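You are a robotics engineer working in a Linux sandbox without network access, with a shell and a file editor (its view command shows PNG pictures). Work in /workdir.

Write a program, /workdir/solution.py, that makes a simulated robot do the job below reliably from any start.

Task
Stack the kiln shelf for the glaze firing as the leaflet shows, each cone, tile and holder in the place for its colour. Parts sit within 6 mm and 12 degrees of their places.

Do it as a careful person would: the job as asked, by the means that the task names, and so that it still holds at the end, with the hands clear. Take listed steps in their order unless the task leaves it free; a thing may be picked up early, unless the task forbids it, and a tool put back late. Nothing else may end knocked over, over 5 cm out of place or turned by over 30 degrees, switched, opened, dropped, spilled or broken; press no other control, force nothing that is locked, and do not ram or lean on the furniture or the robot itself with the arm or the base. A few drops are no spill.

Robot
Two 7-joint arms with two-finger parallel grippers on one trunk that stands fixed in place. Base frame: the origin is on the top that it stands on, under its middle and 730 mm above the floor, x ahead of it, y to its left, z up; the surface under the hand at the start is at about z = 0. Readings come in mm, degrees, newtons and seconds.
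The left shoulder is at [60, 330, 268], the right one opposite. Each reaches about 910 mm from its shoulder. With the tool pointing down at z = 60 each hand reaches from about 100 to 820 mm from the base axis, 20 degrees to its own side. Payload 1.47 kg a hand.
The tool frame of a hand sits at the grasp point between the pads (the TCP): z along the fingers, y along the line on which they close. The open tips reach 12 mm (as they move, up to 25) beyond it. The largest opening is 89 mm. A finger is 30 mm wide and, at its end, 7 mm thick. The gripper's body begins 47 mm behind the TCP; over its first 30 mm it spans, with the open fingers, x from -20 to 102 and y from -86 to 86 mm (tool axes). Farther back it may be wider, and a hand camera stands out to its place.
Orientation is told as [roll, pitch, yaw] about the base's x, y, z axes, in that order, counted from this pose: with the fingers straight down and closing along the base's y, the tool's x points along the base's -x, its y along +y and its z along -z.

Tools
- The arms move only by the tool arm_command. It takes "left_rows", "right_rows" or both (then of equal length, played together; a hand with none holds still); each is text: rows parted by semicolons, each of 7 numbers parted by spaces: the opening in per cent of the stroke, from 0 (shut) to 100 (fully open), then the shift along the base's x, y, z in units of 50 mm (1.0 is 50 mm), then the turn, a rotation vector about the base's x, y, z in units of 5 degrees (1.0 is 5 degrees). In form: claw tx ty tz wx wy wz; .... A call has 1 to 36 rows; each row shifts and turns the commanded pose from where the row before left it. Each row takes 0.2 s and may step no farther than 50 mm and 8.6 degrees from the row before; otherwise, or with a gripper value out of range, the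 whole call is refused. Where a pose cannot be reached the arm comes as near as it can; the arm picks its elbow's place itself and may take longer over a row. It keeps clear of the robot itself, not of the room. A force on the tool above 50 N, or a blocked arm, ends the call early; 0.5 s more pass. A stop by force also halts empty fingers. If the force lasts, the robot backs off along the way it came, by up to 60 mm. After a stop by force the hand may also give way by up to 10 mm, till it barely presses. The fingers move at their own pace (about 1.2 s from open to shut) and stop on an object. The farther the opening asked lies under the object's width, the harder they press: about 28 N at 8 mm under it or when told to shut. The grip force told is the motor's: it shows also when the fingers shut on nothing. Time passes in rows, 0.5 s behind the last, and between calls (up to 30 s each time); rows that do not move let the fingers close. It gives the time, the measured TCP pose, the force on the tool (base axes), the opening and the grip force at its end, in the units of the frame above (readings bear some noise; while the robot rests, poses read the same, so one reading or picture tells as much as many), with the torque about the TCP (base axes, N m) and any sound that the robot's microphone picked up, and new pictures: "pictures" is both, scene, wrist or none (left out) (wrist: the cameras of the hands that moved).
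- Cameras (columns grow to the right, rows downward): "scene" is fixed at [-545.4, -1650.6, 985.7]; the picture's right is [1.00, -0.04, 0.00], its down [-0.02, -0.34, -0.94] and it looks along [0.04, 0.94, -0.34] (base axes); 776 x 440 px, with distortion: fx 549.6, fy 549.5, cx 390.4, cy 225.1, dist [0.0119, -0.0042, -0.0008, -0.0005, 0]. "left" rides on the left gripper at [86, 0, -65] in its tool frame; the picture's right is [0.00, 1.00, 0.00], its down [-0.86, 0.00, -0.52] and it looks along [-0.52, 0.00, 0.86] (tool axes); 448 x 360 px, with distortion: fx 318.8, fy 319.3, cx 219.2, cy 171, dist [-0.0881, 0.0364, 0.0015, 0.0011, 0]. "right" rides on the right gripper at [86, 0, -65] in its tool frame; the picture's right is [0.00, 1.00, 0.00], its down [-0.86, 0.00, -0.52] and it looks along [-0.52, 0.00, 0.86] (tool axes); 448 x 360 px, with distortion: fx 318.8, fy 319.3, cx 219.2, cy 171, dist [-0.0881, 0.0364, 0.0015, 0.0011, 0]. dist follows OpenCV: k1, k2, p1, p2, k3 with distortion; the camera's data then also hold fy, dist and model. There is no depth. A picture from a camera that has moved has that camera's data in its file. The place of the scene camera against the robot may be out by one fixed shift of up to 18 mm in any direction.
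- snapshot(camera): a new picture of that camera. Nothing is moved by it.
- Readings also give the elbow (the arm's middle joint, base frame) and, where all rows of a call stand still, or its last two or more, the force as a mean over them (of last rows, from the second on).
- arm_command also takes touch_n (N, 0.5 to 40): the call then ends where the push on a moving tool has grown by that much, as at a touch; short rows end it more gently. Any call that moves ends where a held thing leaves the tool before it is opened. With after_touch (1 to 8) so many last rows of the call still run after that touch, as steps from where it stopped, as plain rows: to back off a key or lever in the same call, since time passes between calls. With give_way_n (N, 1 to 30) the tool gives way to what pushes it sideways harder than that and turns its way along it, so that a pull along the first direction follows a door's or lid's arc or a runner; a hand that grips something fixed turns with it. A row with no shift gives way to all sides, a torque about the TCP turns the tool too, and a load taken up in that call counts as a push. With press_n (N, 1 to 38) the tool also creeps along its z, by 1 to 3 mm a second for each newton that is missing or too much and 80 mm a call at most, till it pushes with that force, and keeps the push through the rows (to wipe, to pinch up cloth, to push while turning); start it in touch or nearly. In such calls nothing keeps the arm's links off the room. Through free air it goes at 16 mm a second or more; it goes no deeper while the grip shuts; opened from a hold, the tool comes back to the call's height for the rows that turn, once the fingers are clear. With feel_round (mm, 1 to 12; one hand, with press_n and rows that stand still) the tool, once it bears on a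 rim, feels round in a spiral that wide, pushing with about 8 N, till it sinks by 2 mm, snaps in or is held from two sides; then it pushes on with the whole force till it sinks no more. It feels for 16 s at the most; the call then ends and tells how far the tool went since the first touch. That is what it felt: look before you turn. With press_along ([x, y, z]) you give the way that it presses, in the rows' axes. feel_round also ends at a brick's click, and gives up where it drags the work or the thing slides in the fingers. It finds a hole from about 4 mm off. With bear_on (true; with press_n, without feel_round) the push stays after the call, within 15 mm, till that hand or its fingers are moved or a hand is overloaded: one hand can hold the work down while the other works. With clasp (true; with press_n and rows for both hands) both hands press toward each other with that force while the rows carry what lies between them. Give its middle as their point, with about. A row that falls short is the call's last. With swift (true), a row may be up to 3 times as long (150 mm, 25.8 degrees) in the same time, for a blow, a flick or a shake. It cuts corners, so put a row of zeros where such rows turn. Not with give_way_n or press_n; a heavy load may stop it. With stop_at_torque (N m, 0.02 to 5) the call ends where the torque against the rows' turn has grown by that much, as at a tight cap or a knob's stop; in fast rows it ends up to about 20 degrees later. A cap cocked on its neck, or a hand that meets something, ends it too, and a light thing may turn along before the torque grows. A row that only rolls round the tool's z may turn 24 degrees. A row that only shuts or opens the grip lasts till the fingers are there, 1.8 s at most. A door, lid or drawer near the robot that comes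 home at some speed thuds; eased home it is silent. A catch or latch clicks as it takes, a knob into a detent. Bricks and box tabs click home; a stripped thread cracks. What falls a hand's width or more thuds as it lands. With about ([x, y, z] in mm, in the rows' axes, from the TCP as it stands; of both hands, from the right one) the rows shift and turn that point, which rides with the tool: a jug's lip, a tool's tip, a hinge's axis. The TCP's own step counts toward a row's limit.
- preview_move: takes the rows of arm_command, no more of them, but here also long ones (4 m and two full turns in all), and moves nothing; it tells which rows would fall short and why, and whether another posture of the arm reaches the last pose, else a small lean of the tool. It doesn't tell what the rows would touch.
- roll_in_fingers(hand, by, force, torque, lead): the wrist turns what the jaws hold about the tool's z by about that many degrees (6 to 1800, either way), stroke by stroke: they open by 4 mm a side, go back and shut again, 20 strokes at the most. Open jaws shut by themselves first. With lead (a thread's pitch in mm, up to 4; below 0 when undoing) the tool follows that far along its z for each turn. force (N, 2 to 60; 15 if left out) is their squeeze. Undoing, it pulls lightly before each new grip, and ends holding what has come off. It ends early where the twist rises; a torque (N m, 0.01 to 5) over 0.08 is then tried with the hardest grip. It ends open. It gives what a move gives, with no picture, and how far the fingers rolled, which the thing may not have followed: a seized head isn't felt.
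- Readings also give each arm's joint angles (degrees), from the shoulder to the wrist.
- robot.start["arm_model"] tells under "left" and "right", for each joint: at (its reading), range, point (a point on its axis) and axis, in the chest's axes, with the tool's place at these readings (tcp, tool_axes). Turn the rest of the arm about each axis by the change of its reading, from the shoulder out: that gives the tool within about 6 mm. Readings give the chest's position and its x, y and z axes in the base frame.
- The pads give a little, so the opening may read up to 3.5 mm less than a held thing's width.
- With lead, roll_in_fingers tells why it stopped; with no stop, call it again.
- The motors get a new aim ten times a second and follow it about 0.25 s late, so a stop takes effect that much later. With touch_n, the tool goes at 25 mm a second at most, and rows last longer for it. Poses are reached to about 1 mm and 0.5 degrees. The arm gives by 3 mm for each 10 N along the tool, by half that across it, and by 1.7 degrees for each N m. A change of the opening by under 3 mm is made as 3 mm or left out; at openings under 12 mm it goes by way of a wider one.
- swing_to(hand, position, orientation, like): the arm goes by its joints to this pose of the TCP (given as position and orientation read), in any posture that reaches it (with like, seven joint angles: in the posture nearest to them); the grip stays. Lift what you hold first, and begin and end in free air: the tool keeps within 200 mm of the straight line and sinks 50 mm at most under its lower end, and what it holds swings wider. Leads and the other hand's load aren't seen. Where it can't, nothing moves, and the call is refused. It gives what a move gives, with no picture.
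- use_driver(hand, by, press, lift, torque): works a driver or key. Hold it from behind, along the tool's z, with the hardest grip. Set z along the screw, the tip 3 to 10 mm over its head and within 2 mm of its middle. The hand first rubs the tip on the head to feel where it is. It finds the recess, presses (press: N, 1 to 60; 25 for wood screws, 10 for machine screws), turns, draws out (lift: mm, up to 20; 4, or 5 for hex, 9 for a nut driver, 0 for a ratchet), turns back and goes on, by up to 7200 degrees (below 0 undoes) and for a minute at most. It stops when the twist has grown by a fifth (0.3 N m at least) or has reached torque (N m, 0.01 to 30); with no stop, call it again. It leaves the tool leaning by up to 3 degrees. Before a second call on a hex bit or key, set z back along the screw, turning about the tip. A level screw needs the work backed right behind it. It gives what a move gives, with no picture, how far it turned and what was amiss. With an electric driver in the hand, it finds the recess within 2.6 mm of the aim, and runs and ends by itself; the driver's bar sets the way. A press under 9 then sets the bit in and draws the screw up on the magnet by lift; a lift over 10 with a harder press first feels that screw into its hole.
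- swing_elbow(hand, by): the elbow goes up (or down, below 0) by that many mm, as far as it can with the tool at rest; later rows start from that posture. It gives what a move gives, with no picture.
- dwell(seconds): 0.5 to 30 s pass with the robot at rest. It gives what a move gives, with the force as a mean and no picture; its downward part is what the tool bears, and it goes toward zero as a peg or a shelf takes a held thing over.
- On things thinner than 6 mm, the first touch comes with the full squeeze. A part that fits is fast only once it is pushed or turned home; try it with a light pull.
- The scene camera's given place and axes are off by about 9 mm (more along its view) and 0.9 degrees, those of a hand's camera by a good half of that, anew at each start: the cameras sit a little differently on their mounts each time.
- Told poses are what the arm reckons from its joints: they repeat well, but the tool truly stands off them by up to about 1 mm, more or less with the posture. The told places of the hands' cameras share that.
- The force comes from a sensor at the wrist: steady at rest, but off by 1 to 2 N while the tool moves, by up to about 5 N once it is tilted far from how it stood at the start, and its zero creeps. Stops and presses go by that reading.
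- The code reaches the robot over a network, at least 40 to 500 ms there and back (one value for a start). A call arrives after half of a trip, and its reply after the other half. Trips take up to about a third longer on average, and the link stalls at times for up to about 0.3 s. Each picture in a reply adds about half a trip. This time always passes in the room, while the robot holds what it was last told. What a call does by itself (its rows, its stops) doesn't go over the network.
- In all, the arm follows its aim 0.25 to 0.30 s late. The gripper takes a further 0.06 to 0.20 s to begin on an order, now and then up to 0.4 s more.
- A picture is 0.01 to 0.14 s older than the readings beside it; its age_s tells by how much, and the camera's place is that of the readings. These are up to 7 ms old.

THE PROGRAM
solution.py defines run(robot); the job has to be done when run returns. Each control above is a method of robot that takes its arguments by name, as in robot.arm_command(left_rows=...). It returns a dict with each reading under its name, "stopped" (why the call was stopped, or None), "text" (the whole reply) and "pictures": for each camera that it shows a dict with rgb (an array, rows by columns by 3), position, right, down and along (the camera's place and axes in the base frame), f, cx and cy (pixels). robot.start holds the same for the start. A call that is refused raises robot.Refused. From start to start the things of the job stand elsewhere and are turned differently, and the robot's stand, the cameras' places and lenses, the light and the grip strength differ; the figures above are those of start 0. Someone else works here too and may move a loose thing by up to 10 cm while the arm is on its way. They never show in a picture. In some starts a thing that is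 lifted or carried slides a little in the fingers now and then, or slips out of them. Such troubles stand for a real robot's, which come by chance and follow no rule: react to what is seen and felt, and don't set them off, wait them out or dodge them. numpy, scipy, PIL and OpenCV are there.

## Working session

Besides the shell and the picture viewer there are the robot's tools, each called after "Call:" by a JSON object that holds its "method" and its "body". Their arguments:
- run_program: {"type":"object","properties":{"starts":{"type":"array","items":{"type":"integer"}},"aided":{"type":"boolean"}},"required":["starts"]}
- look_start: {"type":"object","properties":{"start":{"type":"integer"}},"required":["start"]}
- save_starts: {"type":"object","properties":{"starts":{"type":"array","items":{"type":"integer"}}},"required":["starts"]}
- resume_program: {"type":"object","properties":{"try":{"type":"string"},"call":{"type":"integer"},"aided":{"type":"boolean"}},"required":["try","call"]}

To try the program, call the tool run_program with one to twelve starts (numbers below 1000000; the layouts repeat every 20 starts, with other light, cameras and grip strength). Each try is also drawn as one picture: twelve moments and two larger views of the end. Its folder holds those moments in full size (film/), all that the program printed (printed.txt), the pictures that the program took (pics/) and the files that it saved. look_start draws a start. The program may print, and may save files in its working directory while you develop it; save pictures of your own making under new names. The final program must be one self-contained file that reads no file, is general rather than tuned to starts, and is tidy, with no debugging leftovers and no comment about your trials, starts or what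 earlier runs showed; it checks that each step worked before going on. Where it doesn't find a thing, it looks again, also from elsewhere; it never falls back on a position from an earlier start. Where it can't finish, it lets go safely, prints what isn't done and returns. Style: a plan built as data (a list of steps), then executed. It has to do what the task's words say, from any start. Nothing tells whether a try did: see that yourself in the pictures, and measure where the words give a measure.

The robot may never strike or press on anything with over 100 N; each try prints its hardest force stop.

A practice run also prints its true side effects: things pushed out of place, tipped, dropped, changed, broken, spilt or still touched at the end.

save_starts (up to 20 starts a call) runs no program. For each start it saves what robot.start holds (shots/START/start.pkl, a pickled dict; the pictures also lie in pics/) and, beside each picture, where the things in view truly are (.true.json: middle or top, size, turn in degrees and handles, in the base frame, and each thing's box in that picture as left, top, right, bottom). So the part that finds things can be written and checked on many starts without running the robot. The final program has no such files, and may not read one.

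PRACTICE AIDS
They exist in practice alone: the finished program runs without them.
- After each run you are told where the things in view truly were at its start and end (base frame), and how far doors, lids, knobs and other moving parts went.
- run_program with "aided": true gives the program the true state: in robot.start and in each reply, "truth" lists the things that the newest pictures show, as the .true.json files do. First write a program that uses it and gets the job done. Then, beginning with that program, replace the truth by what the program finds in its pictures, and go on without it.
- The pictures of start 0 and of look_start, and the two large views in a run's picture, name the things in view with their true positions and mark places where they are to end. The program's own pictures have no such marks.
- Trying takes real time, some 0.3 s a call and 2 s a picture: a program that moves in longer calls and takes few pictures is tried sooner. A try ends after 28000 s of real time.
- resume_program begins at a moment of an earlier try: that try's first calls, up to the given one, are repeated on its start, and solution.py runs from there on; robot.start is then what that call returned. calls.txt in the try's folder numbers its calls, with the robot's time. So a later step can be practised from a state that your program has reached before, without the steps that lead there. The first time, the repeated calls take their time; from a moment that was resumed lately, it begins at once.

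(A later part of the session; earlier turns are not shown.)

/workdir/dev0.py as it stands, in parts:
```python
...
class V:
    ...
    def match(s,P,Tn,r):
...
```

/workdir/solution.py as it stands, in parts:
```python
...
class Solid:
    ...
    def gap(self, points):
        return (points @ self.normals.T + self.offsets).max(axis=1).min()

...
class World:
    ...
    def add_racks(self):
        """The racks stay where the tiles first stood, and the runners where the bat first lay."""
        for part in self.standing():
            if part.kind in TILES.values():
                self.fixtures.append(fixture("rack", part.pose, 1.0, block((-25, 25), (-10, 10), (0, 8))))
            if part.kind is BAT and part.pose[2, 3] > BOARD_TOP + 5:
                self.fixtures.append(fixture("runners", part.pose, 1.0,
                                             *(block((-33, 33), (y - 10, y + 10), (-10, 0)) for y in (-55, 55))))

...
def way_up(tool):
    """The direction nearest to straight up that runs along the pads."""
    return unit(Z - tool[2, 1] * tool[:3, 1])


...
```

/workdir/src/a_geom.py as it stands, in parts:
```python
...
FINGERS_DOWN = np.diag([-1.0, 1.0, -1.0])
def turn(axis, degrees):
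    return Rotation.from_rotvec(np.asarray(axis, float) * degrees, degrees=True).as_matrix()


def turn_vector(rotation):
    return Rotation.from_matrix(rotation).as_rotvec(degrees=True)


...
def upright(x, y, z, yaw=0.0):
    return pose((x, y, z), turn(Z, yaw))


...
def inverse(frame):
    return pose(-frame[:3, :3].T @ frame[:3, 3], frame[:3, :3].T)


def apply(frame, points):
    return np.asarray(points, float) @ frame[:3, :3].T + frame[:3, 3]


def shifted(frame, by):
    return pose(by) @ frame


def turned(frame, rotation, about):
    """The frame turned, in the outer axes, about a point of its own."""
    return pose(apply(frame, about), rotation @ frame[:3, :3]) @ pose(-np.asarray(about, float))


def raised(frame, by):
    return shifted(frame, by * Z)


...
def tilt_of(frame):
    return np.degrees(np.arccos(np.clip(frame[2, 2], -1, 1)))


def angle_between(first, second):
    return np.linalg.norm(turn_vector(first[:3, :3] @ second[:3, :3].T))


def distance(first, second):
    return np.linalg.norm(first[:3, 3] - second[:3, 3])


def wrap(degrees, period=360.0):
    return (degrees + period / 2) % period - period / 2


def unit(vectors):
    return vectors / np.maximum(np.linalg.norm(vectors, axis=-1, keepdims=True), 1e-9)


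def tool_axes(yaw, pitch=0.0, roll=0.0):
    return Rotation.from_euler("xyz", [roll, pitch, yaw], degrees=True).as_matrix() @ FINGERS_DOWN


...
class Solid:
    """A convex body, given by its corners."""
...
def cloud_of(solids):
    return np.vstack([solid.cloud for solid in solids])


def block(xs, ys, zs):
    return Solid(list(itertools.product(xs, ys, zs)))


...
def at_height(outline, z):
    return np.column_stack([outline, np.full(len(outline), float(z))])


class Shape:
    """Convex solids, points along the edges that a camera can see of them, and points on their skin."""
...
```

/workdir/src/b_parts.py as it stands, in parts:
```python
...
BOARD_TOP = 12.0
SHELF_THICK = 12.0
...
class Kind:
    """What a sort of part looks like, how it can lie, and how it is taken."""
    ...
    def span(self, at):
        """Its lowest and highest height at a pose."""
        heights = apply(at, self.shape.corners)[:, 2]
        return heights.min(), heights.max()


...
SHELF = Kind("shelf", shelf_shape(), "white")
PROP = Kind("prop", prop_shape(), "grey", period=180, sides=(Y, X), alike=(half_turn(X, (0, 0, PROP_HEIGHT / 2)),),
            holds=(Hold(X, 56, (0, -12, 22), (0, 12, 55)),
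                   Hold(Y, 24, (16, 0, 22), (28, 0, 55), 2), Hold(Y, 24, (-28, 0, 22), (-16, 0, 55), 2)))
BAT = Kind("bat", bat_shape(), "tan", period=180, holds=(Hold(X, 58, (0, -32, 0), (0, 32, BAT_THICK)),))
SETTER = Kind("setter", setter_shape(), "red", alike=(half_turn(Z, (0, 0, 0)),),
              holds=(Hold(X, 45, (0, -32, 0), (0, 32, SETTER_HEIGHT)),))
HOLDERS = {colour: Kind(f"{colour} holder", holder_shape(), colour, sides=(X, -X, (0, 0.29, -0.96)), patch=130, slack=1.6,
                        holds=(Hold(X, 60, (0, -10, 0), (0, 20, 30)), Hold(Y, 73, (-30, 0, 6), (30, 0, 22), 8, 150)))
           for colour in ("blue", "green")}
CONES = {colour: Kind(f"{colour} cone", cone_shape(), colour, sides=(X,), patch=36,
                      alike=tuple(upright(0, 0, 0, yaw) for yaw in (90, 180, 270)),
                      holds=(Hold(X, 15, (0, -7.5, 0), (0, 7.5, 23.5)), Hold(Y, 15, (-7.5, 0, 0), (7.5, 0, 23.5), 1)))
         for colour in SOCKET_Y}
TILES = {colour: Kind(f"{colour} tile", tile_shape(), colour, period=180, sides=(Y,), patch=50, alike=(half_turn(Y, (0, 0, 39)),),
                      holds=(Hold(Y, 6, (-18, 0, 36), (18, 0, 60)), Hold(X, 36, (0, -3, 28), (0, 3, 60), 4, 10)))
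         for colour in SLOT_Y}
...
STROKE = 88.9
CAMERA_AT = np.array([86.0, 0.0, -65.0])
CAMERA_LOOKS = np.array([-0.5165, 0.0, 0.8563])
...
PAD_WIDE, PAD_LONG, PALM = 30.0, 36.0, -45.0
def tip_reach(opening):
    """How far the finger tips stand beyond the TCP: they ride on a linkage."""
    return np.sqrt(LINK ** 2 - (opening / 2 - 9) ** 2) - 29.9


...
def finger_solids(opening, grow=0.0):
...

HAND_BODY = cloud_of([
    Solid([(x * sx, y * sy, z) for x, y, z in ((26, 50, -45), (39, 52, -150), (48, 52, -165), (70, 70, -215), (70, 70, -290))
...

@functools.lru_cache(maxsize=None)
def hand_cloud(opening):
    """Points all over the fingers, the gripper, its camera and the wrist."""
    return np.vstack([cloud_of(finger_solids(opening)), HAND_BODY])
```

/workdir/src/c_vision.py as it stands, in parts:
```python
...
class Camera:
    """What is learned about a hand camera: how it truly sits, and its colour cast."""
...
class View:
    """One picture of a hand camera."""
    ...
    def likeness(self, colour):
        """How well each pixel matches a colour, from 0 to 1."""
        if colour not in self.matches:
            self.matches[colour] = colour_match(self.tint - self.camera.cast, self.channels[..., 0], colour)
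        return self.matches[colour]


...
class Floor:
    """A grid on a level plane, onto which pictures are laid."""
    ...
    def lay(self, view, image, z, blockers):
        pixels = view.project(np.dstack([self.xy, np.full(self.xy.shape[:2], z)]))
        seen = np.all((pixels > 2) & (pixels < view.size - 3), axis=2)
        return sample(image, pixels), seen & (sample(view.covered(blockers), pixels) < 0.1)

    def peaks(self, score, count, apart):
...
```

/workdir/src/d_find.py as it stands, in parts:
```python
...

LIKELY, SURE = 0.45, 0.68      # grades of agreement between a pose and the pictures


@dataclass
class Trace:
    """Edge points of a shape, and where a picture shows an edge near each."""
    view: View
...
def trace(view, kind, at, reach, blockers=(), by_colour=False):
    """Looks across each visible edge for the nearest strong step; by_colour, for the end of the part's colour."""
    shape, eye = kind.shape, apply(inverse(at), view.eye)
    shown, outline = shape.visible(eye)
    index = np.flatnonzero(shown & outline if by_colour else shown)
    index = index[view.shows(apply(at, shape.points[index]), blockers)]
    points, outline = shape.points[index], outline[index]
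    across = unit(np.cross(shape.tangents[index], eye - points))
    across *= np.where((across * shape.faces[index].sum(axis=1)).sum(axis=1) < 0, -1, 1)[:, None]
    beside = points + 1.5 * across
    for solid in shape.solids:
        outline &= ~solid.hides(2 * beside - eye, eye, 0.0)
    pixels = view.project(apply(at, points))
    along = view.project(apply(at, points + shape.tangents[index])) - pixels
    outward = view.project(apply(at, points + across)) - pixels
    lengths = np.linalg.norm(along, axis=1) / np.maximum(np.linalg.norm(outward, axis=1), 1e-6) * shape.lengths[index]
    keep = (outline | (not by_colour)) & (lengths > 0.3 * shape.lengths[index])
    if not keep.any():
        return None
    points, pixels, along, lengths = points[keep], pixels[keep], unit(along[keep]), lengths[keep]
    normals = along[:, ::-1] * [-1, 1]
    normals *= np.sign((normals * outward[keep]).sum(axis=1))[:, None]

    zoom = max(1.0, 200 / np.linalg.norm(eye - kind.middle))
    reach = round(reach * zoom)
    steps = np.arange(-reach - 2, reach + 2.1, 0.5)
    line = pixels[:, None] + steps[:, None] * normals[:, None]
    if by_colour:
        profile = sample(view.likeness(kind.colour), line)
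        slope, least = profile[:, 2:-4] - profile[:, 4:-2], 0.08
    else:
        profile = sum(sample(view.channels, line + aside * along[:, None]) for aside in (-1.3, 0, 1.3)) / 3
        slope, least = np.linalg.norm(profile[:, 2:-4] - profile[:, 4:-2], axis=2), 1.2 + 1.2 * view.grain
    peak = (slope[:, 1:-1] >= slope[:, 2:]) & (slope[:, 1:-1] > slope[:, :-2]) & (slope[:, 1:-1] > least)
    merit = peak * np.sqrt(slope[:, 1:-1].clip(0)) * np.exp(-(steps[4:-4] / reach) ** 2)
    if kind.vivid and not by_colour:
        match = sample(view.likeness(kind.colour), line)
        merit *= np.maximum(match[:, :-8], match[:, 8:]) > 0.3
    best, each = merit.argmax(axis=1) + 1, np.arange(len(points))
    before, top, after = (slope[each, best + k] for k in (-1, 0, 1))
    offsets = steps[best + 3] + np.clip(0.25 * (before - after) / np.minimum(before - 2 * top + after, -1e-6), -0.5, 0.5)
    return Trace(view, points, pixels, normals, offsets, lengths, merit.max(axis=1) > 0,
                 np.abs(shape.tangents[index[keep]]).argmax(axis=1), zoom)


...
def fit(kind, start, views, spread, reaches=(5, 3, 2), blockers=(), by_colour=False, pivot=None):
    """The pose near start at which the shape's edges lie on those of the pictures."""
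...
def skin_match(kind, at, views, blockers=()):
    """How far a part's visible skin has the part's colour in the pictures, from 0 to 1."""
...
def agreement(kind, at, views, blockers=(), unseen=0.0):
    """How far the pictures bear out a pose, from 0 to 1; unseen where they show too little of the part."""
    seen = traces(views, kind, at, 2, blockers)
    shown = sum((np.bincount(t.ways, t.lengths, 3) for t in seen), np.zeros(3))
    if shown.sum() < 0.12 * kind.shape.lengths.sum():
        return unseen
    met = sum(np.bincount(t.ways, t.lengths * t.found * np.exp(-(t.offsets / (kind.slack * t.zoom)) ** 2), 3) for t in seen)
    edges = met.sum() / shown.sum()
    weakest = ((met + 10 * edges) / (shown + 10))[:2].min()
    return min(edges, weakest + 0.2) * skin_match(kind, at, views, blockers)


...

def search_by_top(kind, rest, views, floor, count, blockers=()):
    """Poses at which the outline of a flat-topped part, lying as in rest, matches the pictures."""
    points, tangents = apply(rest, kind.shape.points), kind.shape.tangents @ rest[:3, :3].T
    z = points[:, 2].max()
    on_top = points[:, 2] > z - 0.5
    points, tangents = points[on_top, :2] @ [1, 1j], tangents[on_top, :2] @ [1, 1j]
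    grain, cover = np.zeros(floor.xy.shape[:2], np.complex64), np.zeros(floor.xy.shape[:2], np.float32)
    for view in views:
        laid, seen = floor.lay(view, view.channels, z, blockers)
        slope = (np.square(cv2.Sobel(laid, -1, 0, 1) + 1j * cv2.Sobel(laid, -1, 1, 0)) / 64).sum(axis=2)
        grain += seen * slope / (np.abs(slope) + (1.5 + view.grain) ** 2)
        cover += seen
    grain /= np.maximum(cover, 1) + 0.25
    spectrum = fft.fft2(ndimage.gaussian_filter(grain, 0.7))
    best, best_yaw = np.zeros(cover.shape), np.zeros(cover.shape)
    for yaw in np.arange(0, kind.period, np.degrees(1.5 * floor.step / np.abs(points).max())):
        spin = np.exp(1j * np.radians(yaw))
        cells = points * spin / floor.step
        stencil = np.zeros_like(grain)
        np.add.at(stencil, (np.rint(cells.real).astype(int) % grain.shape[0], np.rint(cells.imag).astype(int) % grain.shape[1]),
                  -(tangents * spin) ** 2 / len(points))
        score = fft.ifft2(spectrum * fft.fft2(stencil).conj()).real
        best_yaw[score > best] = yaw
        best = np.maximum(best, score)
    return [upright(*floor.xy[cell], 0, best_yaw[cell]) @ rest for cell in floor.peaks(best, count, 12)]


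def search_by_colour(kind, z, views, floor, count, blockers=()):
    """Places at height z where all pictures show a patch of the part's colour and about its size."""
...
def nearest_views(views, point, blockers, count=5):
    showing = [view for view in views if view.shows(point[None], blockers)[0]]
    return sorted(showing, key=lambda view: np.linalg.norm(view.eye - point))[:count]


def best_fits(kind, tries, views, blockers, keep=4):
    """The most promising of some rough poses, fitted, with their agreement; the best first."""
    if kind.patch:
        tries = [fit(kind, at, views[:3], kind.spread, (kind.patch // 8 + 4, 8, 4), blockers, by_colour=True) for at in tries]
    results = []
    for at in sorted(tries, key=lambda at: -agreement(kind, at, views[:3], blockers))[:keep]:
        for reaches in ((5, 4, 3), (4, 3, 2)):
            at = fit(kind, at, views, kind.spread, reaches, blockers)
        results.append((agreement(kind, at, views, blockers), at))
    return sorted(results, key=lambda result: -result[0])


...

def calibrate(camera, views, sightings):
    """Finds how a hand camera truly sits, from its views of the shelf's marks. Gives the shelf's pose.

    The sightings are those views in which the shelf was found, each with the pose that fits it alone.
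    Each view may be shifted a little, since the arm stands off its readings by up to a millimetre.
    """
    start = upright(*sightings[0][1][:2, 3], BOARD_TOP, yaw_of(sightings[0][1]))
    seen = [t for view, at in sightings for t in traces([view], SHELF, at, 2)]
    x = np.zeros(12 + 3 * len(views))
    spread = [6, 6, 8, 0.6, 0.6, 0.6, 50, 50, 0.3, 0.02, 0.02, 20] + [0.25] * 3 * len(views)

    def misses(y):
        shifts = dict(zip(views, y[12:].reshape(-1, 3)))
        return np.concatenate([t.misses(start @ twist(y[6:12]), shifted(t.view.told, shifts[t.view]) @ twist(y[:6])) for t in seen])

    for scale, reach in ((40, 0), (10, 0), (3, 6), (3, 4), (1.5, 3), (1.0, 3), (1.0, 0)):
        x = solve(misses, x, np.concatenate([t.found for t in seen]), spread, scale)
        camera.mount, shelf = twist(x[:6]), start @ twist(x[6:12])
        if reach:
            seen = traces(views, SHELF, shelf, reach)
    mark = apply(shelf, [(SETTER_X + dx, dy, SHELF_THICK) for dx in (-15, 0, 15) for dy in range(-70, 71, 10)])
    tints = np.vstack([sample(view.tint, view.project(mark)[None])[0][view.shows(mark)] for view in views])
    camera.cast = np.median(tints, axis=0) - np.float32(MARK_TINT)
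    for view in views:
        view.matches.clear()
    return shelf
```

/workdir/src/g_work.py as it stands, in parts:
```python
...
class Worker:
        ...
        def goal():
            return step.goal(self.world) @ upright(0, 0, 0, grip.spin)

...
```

```bash
cd /workdir && python - <<'E'
p='src/b_parts.py'; s=open(p).read()
s=s.replace("(0, 0.29, -0.96)","(0, 0.305, -0.952)")
a=s.index('HAND_BODY = '); b=s.index('@functools.lru_cache(maxsize=None)\ndef hand_cloud')
s=s[:a]+'''def thinned(points, step):
    return points[np.unique(np.round(points / step), axis=0, return_index=True)[1]]


HAND_BODY = thinned(cloud_of([
    Solid([(x * sx, y * sy, z) for x, y, z in ((26, 50, PALM), (39, 52, -150), (48, 52, -165), (48, 52, -205))
           for sx in (-1, 1) for sy in (-1, 1)]),
    block((-65, 65), (-65, 65), (-205, -290)),
    block((73, 109), (-13, 13), (-62, -98)),
    Solid([(x, y, z) for x, z in ((35, -112), (35, -128), (80, -84), (80, -100)) for y in (-6, 6)])]), 5)


'''+s[b:]
s=s.replace("np.vstack([cloud_of(finger_solids(opening)), HAND_BODY])","np.vstack([thinned(cloud_of(finger_solids(opening)), 2), HAND_BODY])")
open(p,'w').write(s)

p='src/d_find.py'; s=open(p).read()
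s=s.replace('''LIKELY, SURE = 0.45, 0.68      # grades of agreement between a pose and the pictures
''','''LIKELY, SURE = 0.45, 0.68      # grades of agreement between a pose and the pictures

# How far a fit may shift a part along x, y, z and turn it about them.
LEVEL = (30, 30, 0.01, 0.01, 0.01, 30)
TIPPED = (30, 30, 4, 8, 8, 30)
''')
s=s.replace('''    index = np.flatnonzero(shown & outline if by_colour else shown)
''','''    index = np.flatnonzero(shown & outline & ~shape.bare if by_colour else shown)
''')
s=s.replace('''    points, pixels, along, lengths = points[keep], pixels[keep], unit(along[keep]), lengths[keep]
''','''    index, points, pixels, along = index[keep], points[keep], pixels[keep], unit(along[keep])
    lengths = lengths[keep] * np.where(shape.bare[index], 0.4, 1.0)
''')
s=s.replace('''        merit *= np.maximum(match[:, :-8], match[:, 8:]) > 0.3
''','''        merit *= (np.maximum(match[:, :-8], match[:, 8:]) > 0.3) | shape.bare[index, None]
''')
s=s.replace("np.abs(shape.tangents[index[keep]]).argmax(axis=1)","np.abs(shape.tangents[index]).argmax(axis=1)")
s=s.replace('''    if shown.sum() < 0.12 * kind.shape.lengths.sum():
''','''    if shown.sum() < min(0.12 * kind.shape.lengths.sum(), 80 * len(views)):
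''')
a=s.index('def search_by_top'); b=s.index('    grain, cover = np.zeros')
s=s[:a]+'''def search_by_top(kind, rest, views, floor, count, blockers=()):
    """Poses at which the upper edges of a part, lying as in rest, match the pictures."""
    shape = kind.shape
    points, tangents = apply(rest, shape.points), shape.tangents @ rest[:3, :3].T
    on_top = (points[:, 2] > points[:, 2].max() - 9) & ((shape.faces @ rest[2, :3]).max(axis=1) > 0.4) & ~shape.bare
    z, points, tangents = points[on_top, 2].mean(), points[on_top, :2] @ [1, 1j], tangents[on_top, :2] @ [1, 1j]
'''+s[b:]
s=s.replace('''        grain += seen * slope / (np.abs(slope) + (1.5 + view.grain) ** 2)
''','''        if kind.vivid:
            slope *= cv2.dilate(floor.lay(view, view.likeness(kind.colour), z, ())[0], np.ones((3, 3))) > 0.3
        grain += seen * slope / (np.abs(slope) + (1.5 + view.grain) ** 2)
''')
s=s.replace("    for yaw in np.arange(0, kind.period, np.degrees","    for yaw in np.arange(0, 360, np.degrees")
a=s.index('def best_fits'); b=s.index('def calibrate')
s=s[:a]+'''def best_fits(kind, tries, views, spread, blockers, keep=4):
    """The most promising of some rough poses, fitted, with their agreement; the best first."""
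    if kind.patch and kind.vivid:
        tries = [fit(kind, at, views[:3], spread, (kind.patch // 8 + 4, 8, 4), blockers, by_colour=True) for at in tries]
    results = []
    for at in sorted(tries, key=lambda at: -agreement(kind, at, views[:3], blockers))[:keep]:
        for reaches in ((5, 4, 3), (4, 3, 2)):
            at = fit(kind, at, views, spread, reaches, blockers)
        results.append((agreement(kind, at, views, blockers), at))
    return sorted(results, key=lambda result: -result[0])


def locate(kind, rest, views, floor, spread, blockers, count=4):
    """Poses that a part, lying about as in rest, may have on the floor's grid, with their agreement."""
    if kind.patch and (tilt_of(rest) < 1 or kind.shape.rounded.any()):
        starts = [[upright(*xy, 0, yaw) @ rest for yaw in np.arange(0, kind.period, 45)]
                  for xy in search_by_colour(kind, apply(rest, kind.middle)[2], views, floor, count, blockers)]
    else:
        starts = [[at] for at in search_by_top(kind, rest, views, floor, count, blockers)]
    results = []
    for tries in starts:
        near = nearest_views(views, apply(tries[0], kind.middle), blockers)
        if not near or skin_match(kind, tries[0], near, blockers) < 0.25:
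            continue
        fits = best_fits(kind, tries, near, spread, blockers)
        if spread is TIPPED and fits[0][0] > 0.3:
            tipped = [turned(at, turn(turn(Z, way) @ X, 16), kind.middle) for _, at in fits[:2] for way in range(0, 360, 90)]
            fits += best_fits(kind, tipped, near, spread, blockers, 2)
        results += fits
        if max(score for score, _ in results) > SURE:
            break
    return results


'''+s[b:]
open(p,'w').write(s)
E
cat > src/f_world.py <<'E'


# ---------------------------------------------------------------- what stands where

RUNNER_TOP = 22.0
SHELF_TOP = BOARD_TOP + SHELF_THICK


@dataclass(eq=False)
class Thing:
    kind: Kind
    pose: np.ndarray = None     # None while it is in a hand, or not found
    halo: float = 2.0           # the room that a hand leaves it

    @property
    def shape(self):
        return self.kind.shape

    @property
    def middle(self):
        return apply(self.pose, self.kind.middle)


@dataclass(eq=False)
class Place:
    """Where a part is to be put, in the axes of the thing that carries it."""
    base: Thing
    offset: np.ndarray
    sunk: float = 0.0           # how deep it goes into a socket or slot

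    @property
    def pose(self):
        return self.base.pose @ self.offset

    def spins(self, kind):
        """The place in each turn in which a symmetric part fits it."""
        return [Place(self.base, self.offset @ upright(0, 0, 0, yaw), self.sunk) for yaw in np.arange(0, 360, kind.period)]


class Relief:
    """How high some things stand over the table, on a grid of a millimetre."""
    CORNER, SIZE = np.array([-150, -750]), np.array([1000, 1500])

    def __init__(self, things):
        self.top = np.zeros(self.SIZE, np.float32)
        for thing in things:
            for solid in thing.shape.solids:
                self.add(solid, shifted(thing.pose, np.r_[-self.CORNER, 0]), thing.halo)

    def add(self, solid, frame, halo):
        corners, normals = apply(frame, solid.corners), solid.normals @ frame[:3, :3].T
        offsets = solid.offsets - normals @ frame[:3, 3] - halo * np.linalg.norm(normals[:, :2], axis=1)
        low, high = (np.clip(end, 0, self.SIZE).astype(int)
                     for end in (corners[:, :2].min(axis=0) - halo, corners[:, :2].max(axis=0) + halo + 2))
        window = np.s_[low[0]:high[0], low[1]:high[1]]
        cells, sides, up = np.dstack(np.mgrid[window]), ConvexHull(corners[:, :2]).equations, normals[:, 2] > 0.05
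        inside = np.all(cells @ sides[:, :2].T + sides[:, 2] <= halo, axis=2)
        heights = (-(cells @ normals[up, :2].T + offsets[up]) / normals[up, 2]).min(axis=2).clip(None, corners[:, 2].max())
        self.top[window] = np.maximum(self.top[window], inside * heights)

    def widen(self, by, least=0.0):
        self.top = np.maximum(cv2.dilate(self.top, np.ones((2 * by + 1,) * 2)), least)
        return self

    def under(self, points):
        cells = np.clip(np.rint(points[..., :2] - self.CORNER).astype(int), 0, self.SIZE - 1)
        return self.top[cells[..., 0], cells[..., 1]]

    def room(self, points):
        """How far the points, or each row of them, could sink; below 0 where they are too low."""
        return (points[..., 2] - self.under(points)).min(axis=-1)

    def passing(self, way, cloud, gap):
        """The poses of a way, so high that a body passes with a gap. Between its ends the way does not dip."""
        need = np.array([at[2, 3] + gap - self.room(apply(at, cloud)) for at in way])
        need[[0, -1]] = np.maximum(need[[0, -1]], (way[0][2, 3], way[-1][2, 3]))
        need = ndimage.maximum_filter1d(need, 3)
        heights = np.minimum(np.maximum.accumulate(need), np.maximum.accumulate(need[::-1])[::-1])
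        return [raised(at, height - at[2, 3]) for at, height in zip(way, heights)]


def fixture(name, frame, halo, *solids):
    shape = Shape(1.0)
    shape.solids.extend(solids)
    return Thing(Kind(name, shape, ""), frame, halo)


class World:
    def __init__(self, shelf, shoulders):
        self.shelf = Thing(SHELF, shelf, 1.0)
        self.parts = [Thing(kind) for kind in (*HOLDERS.values(), SETTER, BAT, PROP, PROP, *TILES.values(), *CONES.values())]
        ring = 62 * np.array([(np.cos(angle), np.sin(angle)) for angle in np.arange(12) * np.pi / 6])
        column = Solid(np.vstack([at_height(ring, 0), at_height(ring, 330)]))
        leaflet = Solid([(x, y, z) for x, z in ((178, -12), (372, 253), (372, -12)) for y in (20, 485)])
        self.fixtures = [self.shelf,
                         fixture("board", shelf, 1.0, block((-160, 160), (-320, 320), (-BOARD_TOP, 0))),
                         fixture("leaflet", shelf, 10.0, leaflet),
                         *(fixture("column", pose((x, y, 0)), 5.0, column) for x, y, _ in shoulders)]

    def add_racks(self):
        """The racks stay where the tiles first stood, and the runners where the bat first lay."""
        for part in self.standing():
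            if part.kind in TILES.values():
                self.fixtures.append(fixture("rack", part.pose, 1.0, block((-25, 25), (-10, 10), (0, 8))))
            if part.kind is BAT and part.pose[2, 3] > BOARD_TOP + 5:
                self.fixtures.append(fixture("runners", part.pose, 1.0,
                                             *(block((-33, 33), (y - 10, y + 10), (-10, 0)) for y in (-55, 55))))

    def all(self, kind):
        return [part for part in self.parts if part.kind is kind]

    def standing(self, *but):
        return [part for part in self.parts if part.pose is not None and part not in but]

    def relief(self, *but):
        return Relief(self.fixtures + self.standing(*but))

    def in_the_way(self, kind, at, *but):
        """The parts that lie on a part of this kind, or in its place; the highest first."""
        cloud = apply(at, kind.shape.cloud)
        found = [part for part in self.standing(*but)
                 if Relief([Thing(part.kind, part.pose, -2.0)]).room(cloud) < (-13 if part.kind is SETTER else -4)]
        return sorted(found, key=lambda part: -part.middle[2])

    def levels(self, part, floor):
        """The heights at which a part may lie within a grid, the likeliest first."""
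        heights, cells = np.unique(self.relief(part).under(floor.xy).round(), return_counts=True)
        wide = [heights[k] for k in np.argsort(-cells) if cells[k] * floor.step ** 2 > 2500 and heights[k] < 100]
        return list(dict.fromkeys([RUNNER_TOP] * (part.kind is BAT) + [BOARD_TOP] + wide))

    def free_places(self, part, rotations):
        """Level places with room round them where a part can be put down for a while, turned in one of these ways."""
        relief, floor = self.relief(part), Floor(self.shelf.middle - (150, 310, 0), self.shelf.middle + (150, 310, 0), 4.0)
        heights, score = relief.under(floor.xy), 0.0
        for level in (BOARD_TOP, SHELF_TOP):
            flat = np.abs(heights - level) < 1
            support = ndimage.distance_transform_edt(np.pad(flat, 1), floor.step)[1:-1, 1:-1]
            room = ndimage.distance_transform_edt(heights < level + 15, floor.step)
            score += flat * (support.clip(0, 45) + room.clip(0, 90) + 3 * (SHELF_TOP - level))
        score -= 0.25 * (300 - floor.xy[..., 0]).clip(0) + 0.1 * np.linalg.norm(floor.xy - part.middle[:2], axis=2)
        relief.widen(6)
        for cell, rotation in itertools.product(floor.peaks(score, 4, 80), rotations):
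            at = pose(np.r_[floor.xy[cell], 0], rotation) @ pose(-part.kind.middle)
            at = raised(at, heights[cell] - part.kind.span(at)[0])
            under = relief.under(apply(at, part.shape.cloud))
            if under.max() < heights[cell] + 1 and np.mean(under > heights[cell] - 1) > 0.8:
                yield Place(self.shelf, inverse(self.shelf.pose) @ at)


# ---------------------------------------------------------------- choosing a grip

PLAYS = (10.0, 7.0, 4.0)        # gaps between the pads and a part, before it is taken and after it is let go
LEAST_ROOM, GOOD_ROOM = 1.0, 2.5


@dataclass(eq=False)
class Stance:
    """One turn of the tool on a hold, and the spots at which the TCP can then be; all in the part's axes."""
    hold: Hold
    axes: np.ndarray
    spots: np.ndarray
    pinches: np.ndarray         # for each spot, the middle of what the pads cover
    costs: np.ndarray

    @functools.cached_property
    def tips(self):
        """For each spot, points round the finger tips, both shut and a little open."""
        width = self.hold.width
        rim = [(x, side * y, tip_reach(opening)) for x in (-PAD_WIDE / 2, 0, PAD_WIDE / 2) for side in (-1, 1)
               for opening, y in ((width, width / 2), (width, width / 2 + 7), (width + 2 * PLAYS[-1], width / 2 + PLAYS[-1] + 7))]
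        return self.spots[:, None] + np.array(rim) @ self.axes.T


@functools.lru_cache(maxsize=None)
def stances(shape, holds):
    """All ways in which the shut jaws can sit on a part. Those that cover much of it, near its middle, cost least."""
    found = []
    for hold, lean in itertools.product(holds, range(0, 360, 15)):
        along = turn(hold.across, lean) @ -Z
        axes = np.column_stack([np.cross(hold.across, along), hold.across, along])
        middle = np.add(hold.low, hold.high) / 2
        face = np.array(list(itertools.product(*(np.arange(low + 0.5, high) if high > low else [low]
                                                 for low, high in zip(hold.low, hold.high)))))
        x, _, z = ((face - middle) @ axes).T
        deepest = min(z.max() + 10, ((shape.corners - middle) @ along).min() - PALM - 3 + tip_reach(hold.width))
        aside, depth = np.array(list(itertools.product(range(-16, 17, 4), np.arange(z.min() + 1, deepest)))).reshape(-1, 2).T
        covered = (np.abs(x - aside[:, None]) < PAD_WIDE / 2) & (np.abs(z - depth[:, None] + PAD_LONG / 2) < PAD_LONG / 2)
        keep = covered.sum(axis=1) >= hold.least_area
        covered, aside, depth = covered[keep], aside[keep], depth[keep]
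        area = covered.sum(axis=1)
        pinches = covered @ face / area[:, None]
        spots = middle + np.outer(aside, axes[:, 0]) + np.outer(depth - tip_reach(hold.width), along)
        costs = (hold.cost + 300 / area + np.abs(aside) / 20 + (depth - z.max()).clip(0) / 10
                 + np.linalg.norm((pinches - middle)[:, :2], axis=1) / 3)
        order = np.argsort(costs)
        found += [Stance(hold, axes * (side, side, 1), spots[order], pinches[order], costs[order]) for side in (1, -1)]
    return found


@dataclass(eq=False)
class Grip:
    """A way to take a part and bring it to a place."""
    arm: Arm
    part: Thing
    place: Place
    hold: Hold
    frame: np.ndarray           # the tool in the part's axes
    pinch: np.ndarray
    taking: float               # the opening before it is taken
    leaving: float              # the opening after it is let go


def way_up(tool):
    """The direction nearest to straight up that runs along the pads."""
    return unit(Z - tool[2, 1] * tool[:3, 1])


def widest_opening(relief, tool, width):
    """The widest opening with which the hand has room at a pose; None if there is none."""
    openings = (min(STROKE, width + 2 * play) for play in PLAYS)
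    return next((opening for opening in openings if relief.room(apply(tool, hand_cloud(opening))) >= LEAST_ROOM), None)


def clear_spot(relief, stance, ends, index):
    """The first of these spots at which the whole hand has room at both ends."""
    width = stance.hold.width
    cloud = np.vstack([hand_cloud(width), hand_cloud(width + 2 * PLAYS[-1])])
    while len(index):
        first, cloud_in_part = index[0], apply(pose(stance.spots[index[0]], stance.axes), cloud)
        lacks = [LEAST_ROOM - relief.room(apply(end, cloud_in_part)) for end in ends]
        if max(lacks) <= 0:
            return first
        for end, lack in zip(ends, lacks):
            index = index[(stance.spots[index] - stance.spots[first]) @ end[2, :3] >= lack]
    return None


def grips(relief, arms, part, place, shunned=()):
    """The grips that are clear of other things both where the part is and at the place; the best first."""
    options = []
    for stance, spun in itertools.product(stances(part.shape, part.kind.holds), place.spins(part.kind)):
        ends = part.pose, spun.pose
        downs = [-end[2, :3] @ stance.axes for end in ends]
        if any(down[2] < -0.05 or abs(down[1]) > 0.55 for down in downs):
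            continue
        room = np.min([relief.room(apply(end, stance.tips)) for end in ends], axis=0)
        costs = stance.costs + (GOOD_ROOM - room).clip(0)
        index = np.flatnonzero(room >= LEAST_ROOM)
        index = index[np.argsort(costs[index], kind="stable")]
        for arm in arms if len(index) else ():
            tools = [end @ pose(stance.spots[index[0]], stance.axes) for end in ends]
            cost = costs[index[0]] + sum(arm.strain(tool) for tool in tools)
            cost += 12 * sum(other is arm and distance(tool, tools[0]) < 25 and angle_between(tool, tools[0]) < 25
                             for other, tool in shunned)
            if cost < HOPELESS:
                options.append((cost, arm, stance, spun, index))
    for _, arm, stance, spun, index in sorted(options, key=lambda option: option[0]):
        spot = clear_spot(relief, stance, (part.pose, spun.pose), index)
        if spot is not None:
            frame = pose(stance.spots[spot], stance.axes)
            openings = [widest_opening(relief, end @ frame, stance.hold.width) for end in (part.pose, spun.pose)]
            yield Grip(arm, part, spun, stance.hold, frame, stance.pinches[spot], *openings)
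E
cat > src/e_arm.py <<'E'


# ---------------------------------------------------------------- the arms

SIDES = {"left": 1, "right": -1}
WRIST = 247.0                   # from the TCP back to the wrist's joints
HOPELESS = 150.0                # the strain of a pose that is not worth trying
MOST_ROWS = 36


class Trouble(Exception):
    """A move or a check that did not come out as it should."""


def heading(frame):
    """The yaw of a tool pose, and the lean that is left when the yaw is taken out."""
    spin = Rotation.from_matrix(frame[:3, :3] @ FINGERS_DOWN).as_quat(canonical=True)
    yaw = np.degrees(2 * np.arctan2(spin[2], spin[3]))
    return yaw, turn_vector(turn(Z, -yaw) @ frame[:3, :3] @ FINGERS_DOWN)


def camera_pose(target, away, yaw, pitch):
    """The tool pose from which the hand camera looks at a point."""
    axes = tool_axes(yaw, pitch)
    return pose(np.asarray(target) - axes @ (CAMERA_LOOKS * away + CAMERA_AT), axes)


class Arm:
    def __init__(self, robot, name):
        self.robot, self.name, self.side = robot, name, SIDES[name]
        self.shoulder = np.array(robot.start["chest position"]) + robot.start["arm_model"][name]["point"][0]
        self.camera = Camera()
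        self.reply = robot.start
        self.aim = self.tool
        self.asked_opening = STROKE
        self.grip, self.load_at = None, None        # while it carries a part: how, and the part's pose in the tool's axes

    @property
    def tool(self):
        roll, pitch, yaw = self.reply[f"{self.name}_orientation"]
        return pose(self.reply[f"{self.name}_position"], tool_axes(yaw, pitch, roll))

    @property
    def opening(self):
        return self.reply[f"{self.name}_gripper_width"]

    @property
    def joints(self):
        return self.reply[f"{self.name}_joint angles"]

    @property
    def load(self):
        return self.tool @ self.load_at

    def holds(self, width):
        return -4.0 < self.opening - width < 2.0

    def bearing(self, frame):
        out = frame[:3, 3] - self.shoulder
        return np.degrees(np.arctan2(out[1], out[0]))

    def winding(self, frame):
        """About how far the wrist is wound at a pose, 0 to 360 degrees; both ends are its stops."""
        return self.side * (heading(frame)[0] - self.bearing(frame)) % 360

    def strain(self, tool):
        """A cost for poses that lean, wind the wrist near its stops, lie far out or come close to either shoulder."""
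        wrist = tool[:3, 3] - WRIST * tool[:3, 2]
        own, other = (np.linalg.norm((wrist - self.shoulder * (1, side, 1))[:2]) for side in (1, -1))
        wound, lean = abs(self.winding(tool) - 180), 180 - tilt_of(tool)
        if wound > 165 or not 140 < own < 730 or other < 150:
            return HOPELESS
        return (lean / (7 if tool[2, 0] < -0.1 else 10) + max(0.0, wound - 125) / 6
                + max(0.0, own - 480) / 50 + max(0.0, 230 - own) / 8 + max(0.0, 240 - other) / 8)

    def route(self, goals, step, swivel):
        """Poses along straight lines through the goals, turning the way round that the wrist can."""
        points, start = [], self.aim
        by_joint = self.joints[6] + 180
        wound = by_joint + wrap(self.winding(start) - by_joint)
        for end in goals:
            (yaw, lean), (end_yaw, end_lean) = heading(start), heading(end)
            swept = self.bearing(end) - self.bearing(start)
            swing = wrap(end_yaw - yaw)
            if abs(swing) > 15 or abs(swept) > 15:
                swing = self.side * (self.winding(end) - wound) + swept
            wound += self.side * (swing - swept)
            angle = abs(swing) + np.linalg.norm(end_lean - lean)
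            count = int(np.ceil(max(distance(start, end) / step, angle / swivel, 0.5)))
            for share in np.arange(1, count + 1) / count:
                points.append(pose(start[:3, 3] + share * (end[:3, 3] - start[:3, 3]),
                                   turn(Z, yaw + share * swing) @ turn(lean + share * (end_lean - lean), 1.0) @ FINGERS_DOWN))
            start = end
        return points

    def rows(self, goals, step, swivel):
        points = [self.aim] + self.route(goals, step, swivel)
        return [np.r_[(end[:3, 3] - start[:3, 3]) / 50, turn_vector(end[:3, :3] @ start[:3, :3].T) / 5]
                for start, end in zip(points, points[1:])]

    def as_text(self, rows):
        claw = np.clip(100 * self.asked_opening / STROKE, 0, 100)
        return {f"{self.name}_rows": ";".join(" ".join(f"{v:.5f}" for v in (claw, *row)) for row in rows)}

    def can_reach(self, *goals):
        try:
            return "fall short" not in self.robot.preview_move(**self.as_text(self.rows(goals, 160.0, 60.0)))["text"]
        except self.robot.Refused:
            return False

    def move(self, *goals, step=40.0, swivel=8.0, opening=None, picture=False, **guard):
        """Goes through the poses in straight lines, as near as it can. Gives whether a touch ended the move."""
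        if opening is not None:
            self.asked_opening = opening
        rows = self.rows(goals, step, swivel) + [np.zeros(6)] * (picture or not goals)
        for first in range(0, len(rows), MOST_ROWS):
            last = first + MOST_ROWS >= len(rows)
            self.reply = self.robot.arm_command(**self.as_text(rows[first:first + MOST_ROWS]), **guard,
                                                **({"pictures": "wrist"} if picture and last else {}))
            if self.reply["stopped"]:
                self.aim = self.tool
                if guard and "as much as was asked" in self.reply["stopped"]:
                    return True
                raise Trouble(f"the {self.name} arm {self.reply['stopped']}")
        if goals and (distance(goals[-1], self.tool) > 2.0 or angle_between(goals[-1], self.tool) > 1.5):
            self.aim = self.tool
        elif goals:
            self.aim = shifted(goals[-1], 0.2 * (self.tool[:3, 3] - goals[-1][:3, 3]))
        return False

    def go(self, *goals, **how):
        """A move that has to arrive."""
        if self.move(*goals, **how):
            raise Trouble(f"the {self.name} hand touched something on its way")
        if distance(goals[-1], self.tool) > 5 or angle_between(goals[-1], self.tool) > 4:
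            raise Trouble(f"the {self.name} arm fell short")

    def swing(self, goal):
        """Goes by the joints to a pose with the fingers down, in the posture with the elbow straight up."""
        like = [-self.side * self.bearing(goal), -45, 0, 135, 0, 85, self.winding(goal) - 180]
        with contextlib.suppress(self.robot.Refused):
            self.reply = self.robot.swing_to(hand=self.name, position=list(goal[:3, 3]),
                                             orientation=[0, 0, heading(goal)[0]], like=like)
            self.aim = self.tool

    def view(self):
        if self.name not in self.reply.get("pictures", {}):
            self.move(picture=True)
        return View(self.reply["pictures"][self.name], self.camera, self.tool, self.opening)
E
grep -h STOP runs/01[123]*/dev.txt | cut -c1-220 | head
```

```text
[145] STOP stopped in row 6 (left hand): the held thing left the tool; the commanded pose is now the measured one
[42] STOP stopped in row 10 (left hand): the held thing left the tool; the commanded pose is now the measured one
[99] STOP stopped in row 7 (right hand): the held thing left the tool; the commanded pose is now the measured one
```

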